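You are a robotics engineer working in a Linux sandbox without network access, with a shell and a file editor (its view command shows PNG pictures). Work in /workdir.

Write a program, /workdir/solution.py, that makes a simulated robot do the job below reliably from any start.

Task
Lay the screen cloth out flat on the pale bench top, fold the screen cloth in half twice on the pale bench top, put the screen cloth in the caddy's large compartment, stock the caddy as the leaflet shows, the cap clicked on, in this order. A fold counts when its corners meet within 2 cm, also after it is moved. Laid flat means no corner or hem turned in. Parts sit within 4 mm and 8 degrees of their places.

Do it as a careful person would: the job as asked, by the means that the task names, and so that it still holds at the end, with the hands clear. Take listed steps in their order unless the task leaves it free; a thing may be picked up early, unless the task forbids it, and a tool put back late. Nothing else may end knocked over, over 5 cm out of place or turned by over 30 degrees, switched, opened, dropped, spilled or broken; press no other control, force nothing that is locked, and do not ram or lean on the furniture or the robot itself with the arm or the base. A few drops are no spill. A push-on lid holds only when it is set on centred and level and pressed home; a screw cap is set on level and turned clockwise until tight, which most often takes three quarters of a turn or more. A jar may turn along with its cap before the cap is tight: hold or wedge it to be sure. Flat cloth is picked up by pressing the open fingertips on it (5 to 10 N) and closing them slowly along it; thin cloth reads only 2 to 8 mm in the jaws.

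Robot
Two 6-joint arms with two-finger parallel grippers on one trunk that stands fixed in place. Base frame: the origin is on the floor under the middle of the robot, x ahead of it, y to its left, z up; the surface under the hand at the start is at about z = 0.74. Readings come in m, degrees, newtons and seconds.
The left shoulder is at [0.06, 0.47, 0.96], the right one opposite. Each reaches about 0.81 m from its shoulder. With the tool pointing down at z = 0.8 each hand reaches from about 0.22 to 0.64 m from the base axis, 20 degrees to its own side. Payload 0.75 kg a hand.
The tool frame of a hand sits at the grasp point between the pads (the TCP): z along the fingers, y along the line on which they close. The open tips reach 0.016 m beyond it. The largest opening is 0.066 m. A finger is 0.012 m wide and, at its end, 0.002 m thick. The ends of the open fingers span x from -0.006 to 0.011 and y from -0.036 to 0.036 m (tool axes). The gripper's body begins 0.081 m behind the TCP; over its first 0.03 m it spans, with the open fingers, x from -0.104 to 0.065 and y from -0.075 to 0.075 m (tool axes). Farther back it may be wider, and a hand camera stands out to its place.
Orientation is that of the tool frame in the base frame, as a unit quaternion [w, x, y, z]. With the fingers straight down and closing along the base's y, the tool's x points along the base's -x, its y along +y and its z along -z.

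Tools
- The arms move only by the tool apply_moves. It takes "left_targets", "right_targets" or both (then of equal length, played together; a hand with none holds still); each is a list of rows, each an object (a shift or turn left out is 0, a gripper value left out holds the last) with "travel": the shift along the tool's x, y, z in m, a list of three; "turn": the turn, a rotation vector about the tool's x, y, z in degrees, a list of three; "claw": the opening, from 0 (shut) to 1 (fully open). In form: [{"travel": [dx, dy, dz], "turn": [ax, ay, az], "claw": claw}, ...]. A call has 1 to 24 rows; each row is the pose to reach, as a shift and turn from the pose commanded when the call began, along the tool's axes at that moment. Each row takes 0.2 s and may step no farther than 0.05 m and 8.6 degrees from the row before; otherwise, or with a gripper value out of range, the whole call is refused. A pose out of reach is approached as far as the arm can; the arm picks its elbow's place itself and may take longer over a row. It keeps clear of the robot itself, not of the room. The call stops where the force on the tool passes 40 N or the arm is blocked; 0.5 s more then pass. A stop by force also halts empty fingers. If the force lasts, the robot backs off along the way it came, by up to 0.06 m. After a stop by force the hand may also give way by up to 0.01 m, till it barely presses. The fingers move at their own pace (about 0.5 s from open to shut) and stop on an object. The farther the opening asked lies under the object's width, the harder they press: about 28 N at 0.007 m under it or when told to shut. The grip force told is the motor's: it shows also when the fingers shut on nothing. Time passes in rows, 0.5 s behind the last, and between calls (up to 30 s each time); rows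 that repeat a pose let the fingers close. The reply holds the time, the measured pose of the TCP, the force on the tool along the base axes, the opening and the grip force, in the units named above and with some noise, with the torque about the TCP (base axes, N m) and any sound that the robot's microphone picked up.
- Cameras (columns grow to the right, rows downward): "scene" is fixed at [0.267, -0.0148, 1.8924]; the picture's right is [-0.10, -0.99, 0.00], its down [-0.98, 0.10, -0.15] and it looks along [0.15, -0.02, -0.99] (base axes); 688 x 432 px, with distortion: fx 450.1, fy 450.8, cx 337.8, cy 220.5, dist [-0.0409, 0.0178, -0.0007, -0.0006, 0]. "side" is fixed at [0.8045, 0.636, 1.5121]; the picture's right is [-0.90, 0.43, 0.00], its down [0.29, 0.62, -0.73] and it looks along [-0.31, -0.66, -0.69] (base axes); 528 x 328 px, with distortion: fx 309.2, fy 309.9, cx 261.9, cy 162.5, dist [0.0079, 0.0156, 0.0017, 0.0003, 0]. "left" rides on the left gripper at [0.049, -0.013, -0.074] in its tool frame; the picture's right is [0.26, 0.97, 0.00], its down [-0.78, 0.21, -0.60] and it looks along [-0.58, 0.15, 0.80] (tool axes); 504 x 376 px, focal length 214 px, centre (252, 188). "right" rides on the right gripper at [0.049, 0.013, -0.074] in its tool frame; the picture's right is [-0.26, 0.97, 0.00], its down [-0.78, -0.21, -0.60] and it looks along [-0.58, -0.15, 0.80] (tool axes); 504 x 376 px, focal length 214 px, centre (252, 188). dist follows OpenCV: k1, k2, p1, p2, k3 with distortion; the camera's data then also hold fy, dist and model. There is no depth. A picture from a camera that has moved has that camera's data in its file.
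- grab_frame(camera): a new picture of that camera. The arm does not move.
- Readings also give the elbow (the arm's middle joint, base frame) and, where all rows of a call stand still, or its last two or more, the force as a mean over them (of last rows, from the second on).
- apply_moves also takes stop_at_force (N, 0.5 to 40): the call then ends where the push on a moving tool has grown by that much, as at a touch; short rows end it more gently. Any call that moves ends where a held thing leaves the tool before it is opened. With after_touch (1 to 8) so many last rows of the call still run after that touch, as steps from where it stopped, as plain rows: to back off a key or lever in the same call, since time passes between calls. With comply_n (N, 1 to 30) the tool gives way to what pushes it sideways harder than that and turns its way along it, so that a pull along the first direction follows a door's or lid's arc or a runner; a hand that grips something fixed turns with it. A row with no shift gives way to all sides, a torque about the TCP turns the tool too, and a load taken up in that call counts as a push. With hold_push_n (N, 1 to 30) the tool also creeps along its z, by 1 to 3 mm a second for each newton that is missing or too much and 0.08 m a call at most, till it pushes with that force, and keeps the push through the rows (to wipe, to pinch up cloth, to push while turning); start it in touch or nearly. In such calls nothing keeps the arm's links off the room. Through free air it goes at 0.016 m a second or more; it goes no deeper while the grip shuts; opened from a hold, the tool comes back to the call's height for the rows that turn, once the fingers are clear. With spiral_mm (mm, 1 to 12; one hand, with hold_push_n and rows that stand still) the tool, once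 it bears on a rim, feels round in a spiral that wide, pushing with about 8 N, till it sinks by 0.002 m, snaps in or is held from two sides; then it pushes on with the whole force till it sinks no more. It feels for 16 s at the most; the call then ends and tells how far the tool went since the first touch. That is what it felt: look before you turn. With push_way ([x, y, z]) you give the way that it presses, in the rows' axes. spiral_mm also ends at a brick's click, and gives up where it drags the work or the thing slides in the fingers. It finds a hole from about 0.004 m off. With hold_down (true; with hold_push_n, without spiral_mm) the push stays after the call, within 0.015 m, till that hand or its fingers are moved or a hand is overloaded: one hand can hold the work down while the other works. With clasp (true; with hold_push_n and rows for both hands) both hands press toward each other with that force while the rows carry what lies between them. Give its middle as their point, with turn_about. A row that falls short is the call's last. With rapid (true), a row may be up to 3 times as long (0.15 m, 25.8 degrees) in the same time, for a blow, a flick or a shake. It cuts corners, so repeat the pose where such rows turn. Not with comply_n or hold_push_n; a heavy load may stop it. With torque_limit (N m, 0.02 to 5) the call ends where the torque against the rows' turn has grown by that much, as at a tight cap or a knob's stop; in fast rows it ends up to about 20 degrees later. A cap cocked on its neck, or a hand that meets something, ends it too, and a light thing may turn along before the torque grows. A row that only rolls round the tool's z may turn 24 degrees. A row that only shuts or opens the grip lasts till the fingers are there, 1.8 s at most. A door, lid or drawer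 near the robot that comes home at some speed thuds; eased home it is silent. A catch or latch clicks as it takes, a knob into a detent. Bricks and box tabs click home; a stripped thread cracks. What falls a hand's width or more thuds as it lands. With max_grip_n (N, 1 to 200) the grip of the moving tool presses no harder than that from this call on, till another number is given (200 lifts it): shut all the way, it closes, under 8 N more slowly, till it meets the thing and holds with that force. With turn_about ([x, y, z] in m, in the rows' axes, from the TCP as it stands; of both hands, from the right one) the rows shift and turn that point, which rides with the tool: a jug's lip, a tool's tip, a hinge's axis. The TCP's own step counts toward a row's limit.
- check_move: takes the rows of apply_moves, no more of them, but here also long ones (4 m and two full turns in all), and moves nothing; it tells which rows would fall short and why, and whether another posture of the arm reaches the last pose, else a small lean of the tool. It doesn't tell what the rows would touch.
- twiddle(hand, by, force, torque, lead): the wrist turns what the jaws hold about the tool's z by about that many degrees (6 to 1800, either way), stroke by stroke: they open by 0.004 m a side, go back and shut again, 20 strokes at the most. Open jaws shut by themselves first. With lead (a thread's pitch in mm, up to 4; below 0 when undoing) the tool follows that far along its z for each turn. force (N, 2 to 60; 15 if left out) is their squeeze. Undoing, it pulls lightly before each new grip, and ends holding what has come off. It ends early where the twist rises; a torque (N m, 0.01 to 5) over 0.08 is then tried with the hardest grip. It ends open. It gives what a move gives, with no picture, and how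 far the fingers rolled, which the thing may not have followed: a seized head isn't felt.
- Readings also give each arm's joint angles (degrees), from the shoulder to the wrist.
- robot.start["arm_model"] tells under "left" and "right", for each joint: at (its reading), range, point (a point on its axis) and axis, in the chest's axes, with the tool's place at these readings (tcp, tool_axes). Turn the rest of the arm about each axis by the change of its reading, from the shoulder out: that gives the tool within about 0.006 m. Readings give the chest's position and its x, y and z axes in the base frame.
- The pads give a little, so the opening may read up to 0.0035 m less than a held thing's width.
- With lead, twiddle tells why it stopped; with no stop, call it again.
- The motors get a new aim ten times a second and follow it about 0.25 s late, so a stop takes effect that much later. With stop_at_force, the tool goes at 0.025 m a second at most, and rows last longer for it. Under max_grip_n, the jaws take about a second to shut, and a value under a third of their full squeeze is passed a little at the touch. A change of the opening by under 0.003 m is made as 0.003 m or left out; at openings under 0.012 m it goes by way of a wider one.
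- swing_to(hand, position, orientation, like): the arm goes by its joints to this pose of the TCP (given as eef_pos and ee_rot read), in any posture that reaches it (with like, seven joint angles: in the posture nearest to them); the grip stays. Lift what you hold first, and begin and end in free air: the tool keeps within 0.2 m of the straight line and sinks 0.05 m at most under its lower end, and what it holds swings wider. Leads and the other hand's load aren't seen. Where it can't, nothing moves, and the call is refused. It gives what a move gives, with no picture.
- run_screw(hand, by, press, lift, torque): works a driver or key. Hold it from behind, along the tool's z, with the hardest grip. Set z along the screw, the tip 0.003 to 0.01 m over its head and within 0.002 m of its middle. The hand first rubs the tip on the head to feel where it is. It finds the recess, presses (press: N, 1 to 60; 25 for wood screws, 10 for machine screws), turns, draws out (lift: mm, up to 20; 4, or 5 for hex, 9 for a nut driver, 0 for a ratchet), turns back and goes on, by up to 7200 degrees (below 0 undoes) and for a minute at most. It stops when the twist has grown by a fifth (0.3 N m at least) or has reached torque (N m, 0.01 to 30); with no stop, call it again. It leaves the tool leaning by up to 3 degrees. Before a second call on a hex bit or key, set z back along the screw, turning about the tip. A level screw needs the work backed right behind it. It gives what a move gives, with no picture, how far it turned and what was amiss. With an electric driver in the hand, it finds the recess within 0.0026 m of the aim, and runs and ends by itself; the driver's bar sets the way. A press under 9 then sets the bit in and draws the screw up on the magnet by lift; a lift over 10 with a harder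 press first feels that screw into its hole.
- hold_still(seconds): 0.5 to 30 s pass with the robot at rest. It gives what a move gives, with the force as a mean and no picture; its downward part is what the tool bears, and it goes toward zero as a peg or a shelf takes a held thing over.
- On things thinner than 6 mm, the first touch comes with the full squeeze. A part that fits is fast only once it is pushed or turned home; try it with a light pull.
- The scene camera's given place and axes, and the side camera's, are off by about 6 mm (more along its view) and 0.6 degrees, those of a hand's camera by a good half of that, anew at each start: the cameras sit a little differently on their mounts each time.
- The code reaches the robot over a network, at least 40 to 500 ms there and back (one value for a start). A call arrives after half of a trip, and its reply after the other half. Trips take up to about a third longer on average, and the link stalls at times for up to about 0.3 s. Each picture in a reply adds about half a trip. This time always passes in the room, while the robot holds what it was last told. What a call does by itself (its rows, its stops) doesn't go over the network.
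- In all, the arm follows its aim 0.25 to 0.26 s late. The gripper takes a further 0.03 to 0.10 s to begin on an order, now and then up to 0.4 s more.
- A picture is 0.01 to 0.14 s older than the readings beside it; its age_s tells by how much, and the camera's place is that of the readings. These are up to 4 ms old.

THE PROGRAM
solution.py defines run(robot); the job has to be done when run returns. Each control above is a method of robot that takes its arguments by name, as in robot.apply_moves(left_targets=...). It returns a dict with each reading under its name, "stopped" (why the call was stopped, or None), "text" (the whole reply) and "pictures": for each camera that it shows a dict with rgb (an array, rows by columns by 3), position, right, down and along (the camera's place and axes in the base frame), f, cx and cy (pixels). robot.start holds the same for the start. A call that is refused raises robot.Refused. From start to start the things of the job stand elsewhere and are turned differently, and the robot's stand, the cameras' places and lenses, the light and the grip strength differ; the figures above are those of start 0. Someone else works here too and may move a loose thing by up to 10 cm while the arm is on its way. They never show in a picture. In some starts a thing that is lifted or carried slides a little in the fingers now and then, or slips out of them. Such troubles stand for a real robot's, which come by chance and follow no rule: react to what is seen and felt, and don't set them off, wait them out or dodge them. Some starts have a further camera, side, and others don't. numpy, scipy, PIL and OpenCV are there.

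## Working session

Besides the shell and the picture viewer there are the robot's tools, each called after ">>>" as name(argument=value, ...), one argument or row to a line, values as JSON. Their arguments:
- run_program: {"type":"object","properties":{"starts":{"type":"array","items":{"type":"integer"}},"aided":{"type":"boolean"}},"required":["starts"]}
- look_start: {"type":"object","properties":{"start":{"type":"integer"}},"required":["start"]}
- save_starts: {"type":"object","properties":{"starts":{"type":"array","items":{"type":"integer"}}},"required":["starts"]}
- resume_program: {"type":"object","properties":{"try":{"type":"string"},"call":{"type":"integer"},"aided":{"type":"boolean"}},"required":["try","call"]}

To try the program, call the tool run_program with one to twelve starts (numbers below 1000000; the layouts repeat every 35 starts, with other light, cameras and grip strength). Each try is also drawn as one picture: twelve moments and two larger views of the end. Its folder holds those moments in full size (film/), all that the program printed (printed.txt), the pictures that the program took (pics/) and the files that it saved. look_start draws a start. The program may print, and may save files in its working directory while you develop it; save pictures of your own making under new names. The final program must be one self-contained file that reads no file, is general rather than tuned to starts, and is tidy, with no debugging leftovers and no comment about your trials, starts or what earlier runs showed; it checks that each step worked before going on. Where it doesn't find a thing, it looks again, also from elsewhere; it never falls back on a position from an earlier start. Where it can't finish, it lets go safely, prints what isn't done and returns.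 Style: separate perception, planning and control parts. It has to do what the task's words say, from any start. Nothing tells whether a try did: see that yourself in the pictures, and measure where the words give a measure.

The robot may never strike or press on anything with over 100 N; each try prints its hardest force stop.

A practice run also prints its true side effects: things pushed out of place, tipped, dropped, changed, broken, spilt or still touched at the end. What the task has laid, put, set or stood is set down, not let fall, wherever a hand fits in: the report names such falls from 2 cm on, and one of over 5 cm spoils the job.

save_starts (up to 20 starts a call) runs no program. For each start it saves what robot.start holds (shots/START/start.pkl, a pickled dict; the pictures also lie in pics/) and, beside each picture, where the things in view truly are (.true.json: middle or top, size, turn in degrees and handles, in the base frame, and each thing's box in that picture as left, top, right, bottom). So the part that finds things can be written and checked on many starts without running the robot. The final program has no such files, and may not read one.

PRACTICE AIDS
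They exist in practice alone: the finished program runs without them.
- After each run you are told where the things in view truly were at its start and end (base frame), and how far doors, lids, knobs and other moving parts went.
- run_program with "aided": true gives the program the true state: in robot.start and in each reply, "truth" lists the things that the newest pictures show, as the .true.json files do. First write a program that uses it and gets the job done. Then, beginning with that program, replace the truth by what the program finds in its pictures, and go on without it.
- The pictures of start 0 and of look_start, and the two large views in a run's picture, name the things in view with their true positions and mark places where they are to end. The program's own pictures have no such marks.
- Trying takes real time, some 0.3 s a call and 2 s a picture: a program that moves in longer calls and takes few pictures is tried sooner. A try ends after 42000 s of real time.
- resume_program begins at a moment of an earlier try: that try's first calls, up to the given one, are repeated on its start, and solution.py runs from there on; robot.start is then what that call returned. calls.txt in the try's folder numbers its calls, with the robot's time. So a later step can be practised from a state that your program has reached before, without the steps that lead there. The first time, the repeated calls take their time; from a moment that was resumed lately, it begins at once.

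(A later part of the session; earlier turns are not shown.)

```bash
cd /workdir; grep -n "plan_bar_lay\|lay_sites" src/*.py dev/a23.py | cut -c1-170; cat dev/a23.py | head -30; ls runs/044_start14 | head -30; python3 - <<'E'
import pickle,glob
d=pickle.load(open(sorted(glob.glob('/workdir/runs/046_start10/c*.pkl'))[-1],'rb'))
print(d['truth']['screen cloth'])
E
```

```text
src/31_plan_hands.py:176:def lay_sites(bench, sides, gap, hang, ways, shape):
src/33_plan_cloth.py:73:def plan_bar_lay(errors, bench, key, twists, hang, ways, shape, ending=((0, 0.008),)):
src/33_plan_cloth.py:77:    for cost, end, way in lay_sites(bench, SIDES, key[4], hang, ways, shape)[:30]:
src/33_plan_cloth.py:198:        for _, end, way in lay_sites(bench, [side], 0, hang, ways, [(0.02, 0), (-0.25, 0.07), (-hang, 0), (-0.25, -0.07)])[:12]:
src/63_cloth_jobs.py:31:    lay_down(rig, plan_bar_lay(rig.errors, bench, key, twists, hang, ways, sheet_shape(key[4], hang)))
src/63_cloth_jobs.py:44:    ahead = lay_down(rig, plan_bar_lay(rig.errors, bench, key, twists, hang, ways, shape, ending))
dev/a23.py:17:        key[4]=0.265; P=plan_bar_lay(ERR,b,key,tw,0.22,ways,sheet_shape(0.265,0.22,0.115),[(0,0.067),(0,0.058),(-0.035,0.008),(-0.035,0.002)])
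from fake import *
import lib,time,glob,pickle,re,sys
lib.log=lambda *a:None; lib.mm=lambda a:np.round(1000*np.asarray(a,float)).astype(int).tolist()
def loadc(f):
    d=pickle.load(open(f,'rb')); b=fake_bench(0,0); b.corner=d['corner']; b.tray=replace(TRAY,middle=d['tray'][0],yaw=d['tray'][1]); b.caddy=replace(CADDY,middle=d['caddy'][0],yaw=d['caddy'][1])
    b.loose={BRUSH:resting(BRUSH,b.tray.middle,BENCH_Z+LINING)}; b.cloth=Outline(d['outline'])
    v=d['view']; V=View.__new__(View); V.rgb=v['rgb']; V.pose=Pose(v['place'],v['axes']); V.focal=v['focal']; V.centre=v['centre']; V.distortion=v['dist']; V.cache={}; V.hidden=v['hidden']
    return b,V,d
def files(run): return sorted(glob.glob('/workdir/runs/%s_start*/c*.pkl'%run),key=lambda f:(int(re.search(r'start(\d+)',f)[1]),int(re.search(r'/c(\d+)',f)[1])))
if __name__=='__main__':
  for f in files('041')[::2]:
    b,V,d=loadc(f); t=time.time(); g=plan_deep_hold(ERR,b,d['held'].reshape(-1,2),0); H=whole_hems(b.cloth,d['held'].reshape(-1,2))
    if b.cloth.share<0.68 and not g: continue
    out='%s:%s %.2f hems %s'%(re.search(r'start(\d+)',f)[1],f.split('_')[-1][:-4],b.cloth.share,[round(float(c),1) for c,_ in H[:4]])
    if g:
        paths,key=raising_bar(ERR,b,g); start,tw=bar_between(g); ways=TOWARDS if (b.cloth.middle-start[:2])@direction(start[3]+90)>0 else AWAY
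        key[4]=0.265; P=plan_bar_lay(ERR,b,key,tw,0.22,ways,sheet_shape(0.265,0.22,0.115),[(0,0.067),(0,0.058),(-0.035,0.008),(-0.035,0.002)])
        out+=' %s %s'%('near' if ways is TOWARDS else 'far',P and (P[1],[(lib.mm(P[0][s][-1].tip[:2]),round(float(P[0][s][-1].axes[2,1]),2)) for s in SIDES]))
    t1=time.time()-t; t=time.time(); F=b.cloth.frame()
    if b.cloth.share>0.68: out+=' pulls %s'%[bool(plan_pull(ERR,b,c)) for c in (F[::2],F[1::2])]
    print(out,'%.1f %.1f'%(t1,time.time()-t))
  b,V,d=loadc(glob.glob('/workdir/runs/041_start1/c*_f2.pkl')[0]); c=d['truth']['swab tube']['centre']; p=V.project(np.array([c[0],c[1],0.83])).round().astype(int)
  T=tints(V)[p[1]-7:p[1]+8:2,p[0]-7:p[0]+8:2]; np.set_printoptions(precision=2,suppress=True,linewidth=200); print(V.rgb[p[1],p[0]]); print(T[3:5,2:6].reshape(-1,3).T); print(TUBE)
c211_f0.pkl
c241_f1.pkl
c270_f2.pkl
c301_f3.pkl
calls.txt
film
film.png
log.txt
pics
printed.txt
s211_f0_top.jpg
s225_a_r.jpg
s226_a_l.jpg
s228_b_r.jpg
s229_b_l.jpg
s231_c_r.jpg
s232_c_l.jpg
s241_f1_top.jpg
s254_a_r.jpg
s255_a_l.jpg
s257_b_r.jpg
s258_b_l.jpg
s260_c_r.jpg
s261_c_l.jpg
s270_f2_top.jpg
s285_a_r.jpg
s286_a_l.jpg
s288_b_r.jpg
s289_b_l.jpg
s291_c_r.jpg
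{'name': 'screen cloth', 'centre': [0.444, -0.132, 0.741], 'corners': [[0.285, -0.001, 0.748], [0.311, -0.295, 0.741], [0.605, -0.265, 0.741], [0.578, 0.03, 0.741]], 'top_z': 0.748, 'own_corners': [[0.578, 0.03, 0.741], [0.605, -0.265, 0.741], [0.311, -0.295, 0.741], [0.285, -0.001, 0.748]], 'lies_open': 1.0, 'n': 353}
```

```bash
cd /workdir; python3 - <<'E'
import re
p='src/33_plan_cloth.py'; s=open(p).read()
s=s.replace('''def plan_bar_lay(errors, bench, key, twists, hang, ways, shape, ending=((0, 0.008),)):
    """Paths that take a cloth that hangs from two hands down to the bench, and their heading; None if there are none.
    The ending lists ways ahead and heights from the end of the trail on."""
    best = np.inf, None
    for cost, end, way in lay_sites(bench, SIDES, key[4], hang, ways, shape)[:30]:''','''def plan_bar_lay(errors, bench, key, twists, hang, ways, shape, ending=((0, 0.008),), nearest=0.23):
    """Paths that take a cloth that hangs from two hands down to the bench, and their heading; None if there are none.
    The ending lists ways ahead and heights from the end of the trail on."""
    best = np.inf, None
    for cost, end, way in lay_sites(bench, SIDES, key[4], hang, ways, shape, nearest)[:30]:''')
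open(p,'w').write(s)
p='src/31_plan_hands.py'; s=open(p).read()
s=s.replace('''def lay_sites(bench, sides, gap, hang, ways, shape):
    """Costs, ends and headings for laying the cloth down, best first. The shape is its outline about the end: (ahead, left)."""''','''def lay_sites(bench, sides, gap, hang, ways, shape, nearest=0.23):
    """Costs, ends and headings for laying the cloth down, best first. The shape is its outline about the end: (ahead, left).
    The fingertips should come no nearer to the robot than that x."""''')
s=s.replace("(np.maximum(0.23 - tips[:, 0], 0) / 0.02) ** 2","(np.maximum(nearest - tips[:, 0], 0) / 0.02) ** 2")
open(p,'w').write(s)
E
cat > src/34_plan_folds.py <<'E'


# ======================================================================================
# Planning: folding the cloth and taking it to the caddy
# ======================================================================================

TUNE.update(b1=0.004, b2=0.007, in2=0.022, tilt2=30, open2=0.05, hang2=0.176, end2=0.017, f2=4.0)
HALF_HANG = 0.13                  # how far the cloth hangs below the fingertips when it is held by its middle line


def plan_first_fold(errors, bench):
    """Pinches at the two ends of a middle line of the flat cloth, so that it hangs doubled; paths that lift it,
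    and paths that lay it down with the fold towards the robot. None if there are none."""
    frame, solids, options = bench.cloth.frame(), bench.solids(), []
    middles = (frame + np.roll(frame, 1, 0)) / 2
    for ends in middles[[[0, 2], [2, 0], [1, 3], [3, 1]]]:
        along = unit(ends[1] - ends[0])
        upper = direction(heading(along) + 90)
        spots = [Spot(end + 0.014 * way + TUNE['b1'] * upper, heading(along), 0, 0.04) for end, way in zip(ends, (along, -along))]
        options += itertools.islice(pinch_pairs(errors, spots, solids), 4)
    for grips in sorted(options, key=lambda grips: sum(grip.cost for grip in grips.values())):
        key, twists = bar_between(grips, 0.035)
        top = np.r_[key[:2], BENCH_Z + HALF_HANG + 0.05, key[3:]]
        rising = bar_paths(errors, [key, top], twists)
        if paths_clear(rising, solids) and (lay := plan_bar_lay(errors, bench, top, twists, HALF_HANG, TOWARDS,
                                                                sheet_shape(key[4], 0.15), ((0, 0.01),), nearest=0.35)):
            return grips, {side: rising[side] + lay[0][side] for side in SIDES}
    return None


def fold_middle(cloth, towards):
    """The middle of that long side of the doubled cloth which faces a direction, and the way in from it."""
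    frame = cloth.frame()
    k = max(range(4), key=lambda k: length(frame[k] - frame[k - 1]) + 0.05 * unit(frame[k] + frame[k - 1] - 2 * cloth.middle) @ towards)
    along = unit(frame[k] - frame[k - 1])
    return (frame[k] + frame[k - 1]) / 2, direction(heading(along) + 90)


def drag_keys(end, way, yaw, floor=BENCH_Z):
    """Keys that let the corners of the cloth, hanging from its middle, graze the floor, and then lay it down behind the hand."""
    hang, tilt = TUNE['hang2'], TUNE['tilt2']
    steps = [(0.23, hang + 0.009, 0), (0.17, hang - 0.011, 0), (0.02, TUNE['end2'] + 0.013, 0.6 * tilt), (0.0, TUNE['end2'], 0.7 * tilt)]
    return [[*(end - back * direction(way)), floor + height, yaw, lean] for back, height, lean in steps]


def plan_second_fold(errors, bench, towards):
    """A pinch at the middle of the fold, so that the two halves hang side by side; and a path that lays one on the other."""
    middle, inward = fold_middle(bench.cloth, towards)
    solids, options = bench.solids(), []
    diamond = [(0.04, 0), (-0.07, 0.14), (-0.21, 0.07), (-0.21, -0.07), (-0.07, -0.14)]
    for side, turn in itertools.product(SIDES, (-90, 90)):
        yaw = heading(inward)
        grip = Pinch(middle + TUNE['in2'] * inward - TUNE['b2'] * direction(yaw + turn), yaw, TUNE['tilt2'], TUNE['open2'])
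        if grip.possible(errors[side], solids):
            ways = {way: ((way + 90) / 30) ** 2 + (wrap(way - turn - yaw) / 90) ** 2 for way in range(-140, -39, 10)}
            options += [(cost + (side == "left"), side, grip, end, way, yaw + wrap(way - turn - yaw))
                        for cost, end, way in lay_sites(bench, [side], 0, TUNE['hang2'], ways, diamond, nearest=0.36)[:12]]
    for _, side, grip, end, way, yaw in sorted(options, key=lambda option: option[0]):
        keys, top = drag_keys(end, way, yaw), BENCH_Z + TUNE['hang2'] + 0.045
        rising = [grip.key(0.035), [*(grip.place + 0.01 * inward), BENCH_Z + 0.06, grip.yaw, grip.tilt],
                  [*(grip.place + 0.03 * inward), BENCH_Z + 0.14, grip.yaw, grip.tilt / 2],
                  [*(grip.place + 0.03 * inward), top, grip.yaw, 0], [*(keys[0][:2] - 0.01 * direction(way)), top, yaw, 0]]
        paths = {side: hand_path(errors[side], filled_in([*rising, *keys]))}
        if paths_clear(paths, solids):
            log('fold2', side, mm(grip.place), round(grip.yaw), mm(end), way, round(yaw))  #D
            return {side: grip}, paths
    return None
E
cat > src/64_fold_jobs.py <<'E'


# ======================================================================================
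# The job: folding the cloth and putting it in the caddy
# ======================================================================================

def fold_once(rig, bench):
    """Fold the flat cloth in half; give the direction in which the fold faces."""
    plan = plan_first_fold(rig.errors, bench)
    if plan is None:
        raise Mishap("the hands cannot get at the cloth's middle line")
    pinch(rig, plan[0])
    follow(rig, plan[1])
    held = release(rig, SIDES)
    look_at_cloth(rig, bench)
    return unit(held.mean(0) - bench.cloth.middle)


def fold_again(rig, bench, towards):
    plan = plan_second_fold(rig.errors, bench, towards)
    if plan is None:
        raise Mishap("no hand can get at the middle of the fold")
    pinch(rig, plan[0], TUNE['f2'], rows=10)
    follow(rig, plan[1])
    film(rig, 'laid')  #D
    held = release(rig, list(plan[0]))
    look_at_cloth(rig, bench)
    return held[0]
E
cat > dev/a24.py <<'E'
from a23 import *
lib.log=lambda *a:print('   ',*a)
for st in (1,8,9,10,11,13,16):
    f=[x for x in files('046') if 'start%d/'%st in x][-1]
    b,V,d=loadc(f); t=time.time(); P=plan_first_fold(ERR,b)
    print(st,lib.mm(b.cloth.frame()),P and {s:(lib.mm(g.place),round(g.yaw),g.tilt) for s,g in P[0].items()},'%.1f'%(time.time()-t))
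    if P:
        L,R=(P[1][s][-1].tip[:2] for s in SIDES); u=unit(R-L); n=direction(heading(u)+90); L=L-0.014*u-0.005*n; R=R+0.014*u-0.005*n
        b.cloth=Outline(np.array([L,R,R+0.147*n,L+0.147*n])); t=time.time(); Q=plan_second_fold(ERR,b,-n); print(bool(Q),'%.1f'%(time.time()-t))
E
cd dev; python3 build.py dbg.py t3.py; python3 a24.py
```

```text
    site [357, -51] 180 hang 0.13 cost 0.0
1 [[592, 144], [310, 110], [343, -177], [631, -141]] {'left': ([456, 113], -83, 0.0), 'right': ([489, -145], 97, 0.0)} 0.4
    fold2 right [374, -44] 0 [457, -214] -90 0
True 0.8
    site [405, -41] 180 hang 0.13 cost 0.1
8 [[218, -34], [222, -326], [506, -332], [508, -38]] {'left': ([367, -50], -90, 6.0), 'right': ([368, -315], 90, 0.0)} 0.3
    fold2 right [423, -34] 0 [393, -303] -90 0
True 0.8
    site [351, -137] 180 hang 0.13 cost 0.1
9 [[525, 31], [232, -19], [299, -306], [579, -252]] {'left': ([385, -7], -78, 0.0), 'right': ([440, -265], 102, 0.0)} 0.3
    fold2 right [368, -130] 0 [401, -262] -90 0
True 0.4
    site [349, -126] 180 hang 0.13 cost 0.1
10 [[571, 28], [280, -4], [309, -297], [602, -266]] {'left': ([431, -1], -84, np.float64(16.0)), 'right': ([458, -267], 96, 0.0)} 0.3
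    fold2 right [366, -119] 0 [424, -264] -90 0
True 0.4
    site [353, -64] 180 hang 0.13 cost 0.0
11 [[326, 106], [273, -171], [565, -214], [612, 78]] {'left': ([471, 78], -100, 0.0), 'right': ([425, -180], 80, 0.0)} 0.4
    fold2 right [371, -56] 0 [403, -214] -90 0
True 0.8
    site [447, -8] 180 hang 0.13 cost 0.2
13 [[571, -36], [278, -55], [303, -350], [594, -330]] {'left': ([429, -59], -85, np.float64(30.0)), 'right': ([451, -326], 95, 0.0)} 0.3
    fold2 right [465, -1] 0 [447, -283] -90 0
True 0.8
    site [403, -91] 180 hang 0.13 cost 0.2
16 [[541, -9], [261, -76], [336, -359], [614, -282]] {'left': ([408, -55], -75, np.float64(24.0)), 'right': ([475, -306], 105, 0.0)} 0.3
    fold2 right [420, -84] 0 [453, -316] -90 0
True 0.4
```

```bash
cd /workdir/dev; cat > t5.py <<'E'
PATH='046_start10/flat.pkl'
def run(robot):
    rig=begin(robot,PATH); FILM[:]=['right']
    try:
        bench=Bench(rig.look('scene',2)); look_at_cloth(rig,bench)
        towards=fold_once(rig,bench); checkpoint(rig,'half',towards=towards)
        held=fold_again(rig,bench,towards); checkpoint(rig,'quarter',held=held)
    except Exception: log(traceback.format_exc())
E
python3 build.py dbg.py t5.py; grep CHECKPOINT ../runs/046_start10/log.txt
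```

```text
[44 t106] CHECKPOINT ready real 127
[354 t824] CHECKPOINT flat real 1815
```

>>> resume_program(
  try="046_start10",
  call=354,
  aided=true,
)

```text
start 10: the program ran to its end; ended at 905 s after 37 calls; force stops 0; side effects: none; picture: runs/047_start10/film.png
truly, at the start (base frame, m): screen cloth middle [0.474, 0.214, 0.756], its own corners [[0.576, 0.226, 0.75], [0.52, 0.238, 0.741], [0.42, 0.309, 0.741], [0.487, 0.138, 0.745]], 24% lying open; pale bench top top [0.645, -0.14, 0.74], turned 90.0 degrees; caddy's large compartment top [0.464, -0.435, 0.744], turned -90.0 degrees; screen cleaner middle [0.282, 0.184, 0.799], turned -47.0 degrees; dusting brush middle [0.343, 0.186, 0.8], turned -90.0 degrees; swab tube middle [0.377, 0.003, 0.785], turned 53.0 degrees; air bulb middle [0.323, 0.283, 0.805], turned 165.0 degrees; pump cap middle [0.426, 0.105, 0.755], turned -147.0 degrees; supplies tray middle [0.343, 0.181, 0.749], turned -90.0 degrees
truly, at the end (base frame, m): screen cloth middle [0.396, -0.174, 0.747], its own corners [[0.401, -0.083, 0.751], [0.414, -0.094, 0.752], [0.357, -0.076, 0.741], [0.356, -0.076, 0.743]], 28% lying open; pale bench top top [0.645, -0.14, 0.74], turned 90.0 degrees; caddy's large compartment top [0.464, -0.435, 0.744], turned -90.0 degrees; screen cleaner middle [0.282, 0.184, 0.799], turned -47.0 degrees; dusting brush middle [0.343, 0.186, 0.8], turned -90.0 degrees; swab tube middle [0.343, 0.416, 0.785], turned 98.0 degrees; air bulb middle [0.323, 0.283, 0.805], turned 165.0 degrees; pump cap middle [0.429, 0.416, 0.755], turned -28.0 degrees; supplies tray middle [0.343, 0.181, 0.749], turned -90.0 degrees
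```

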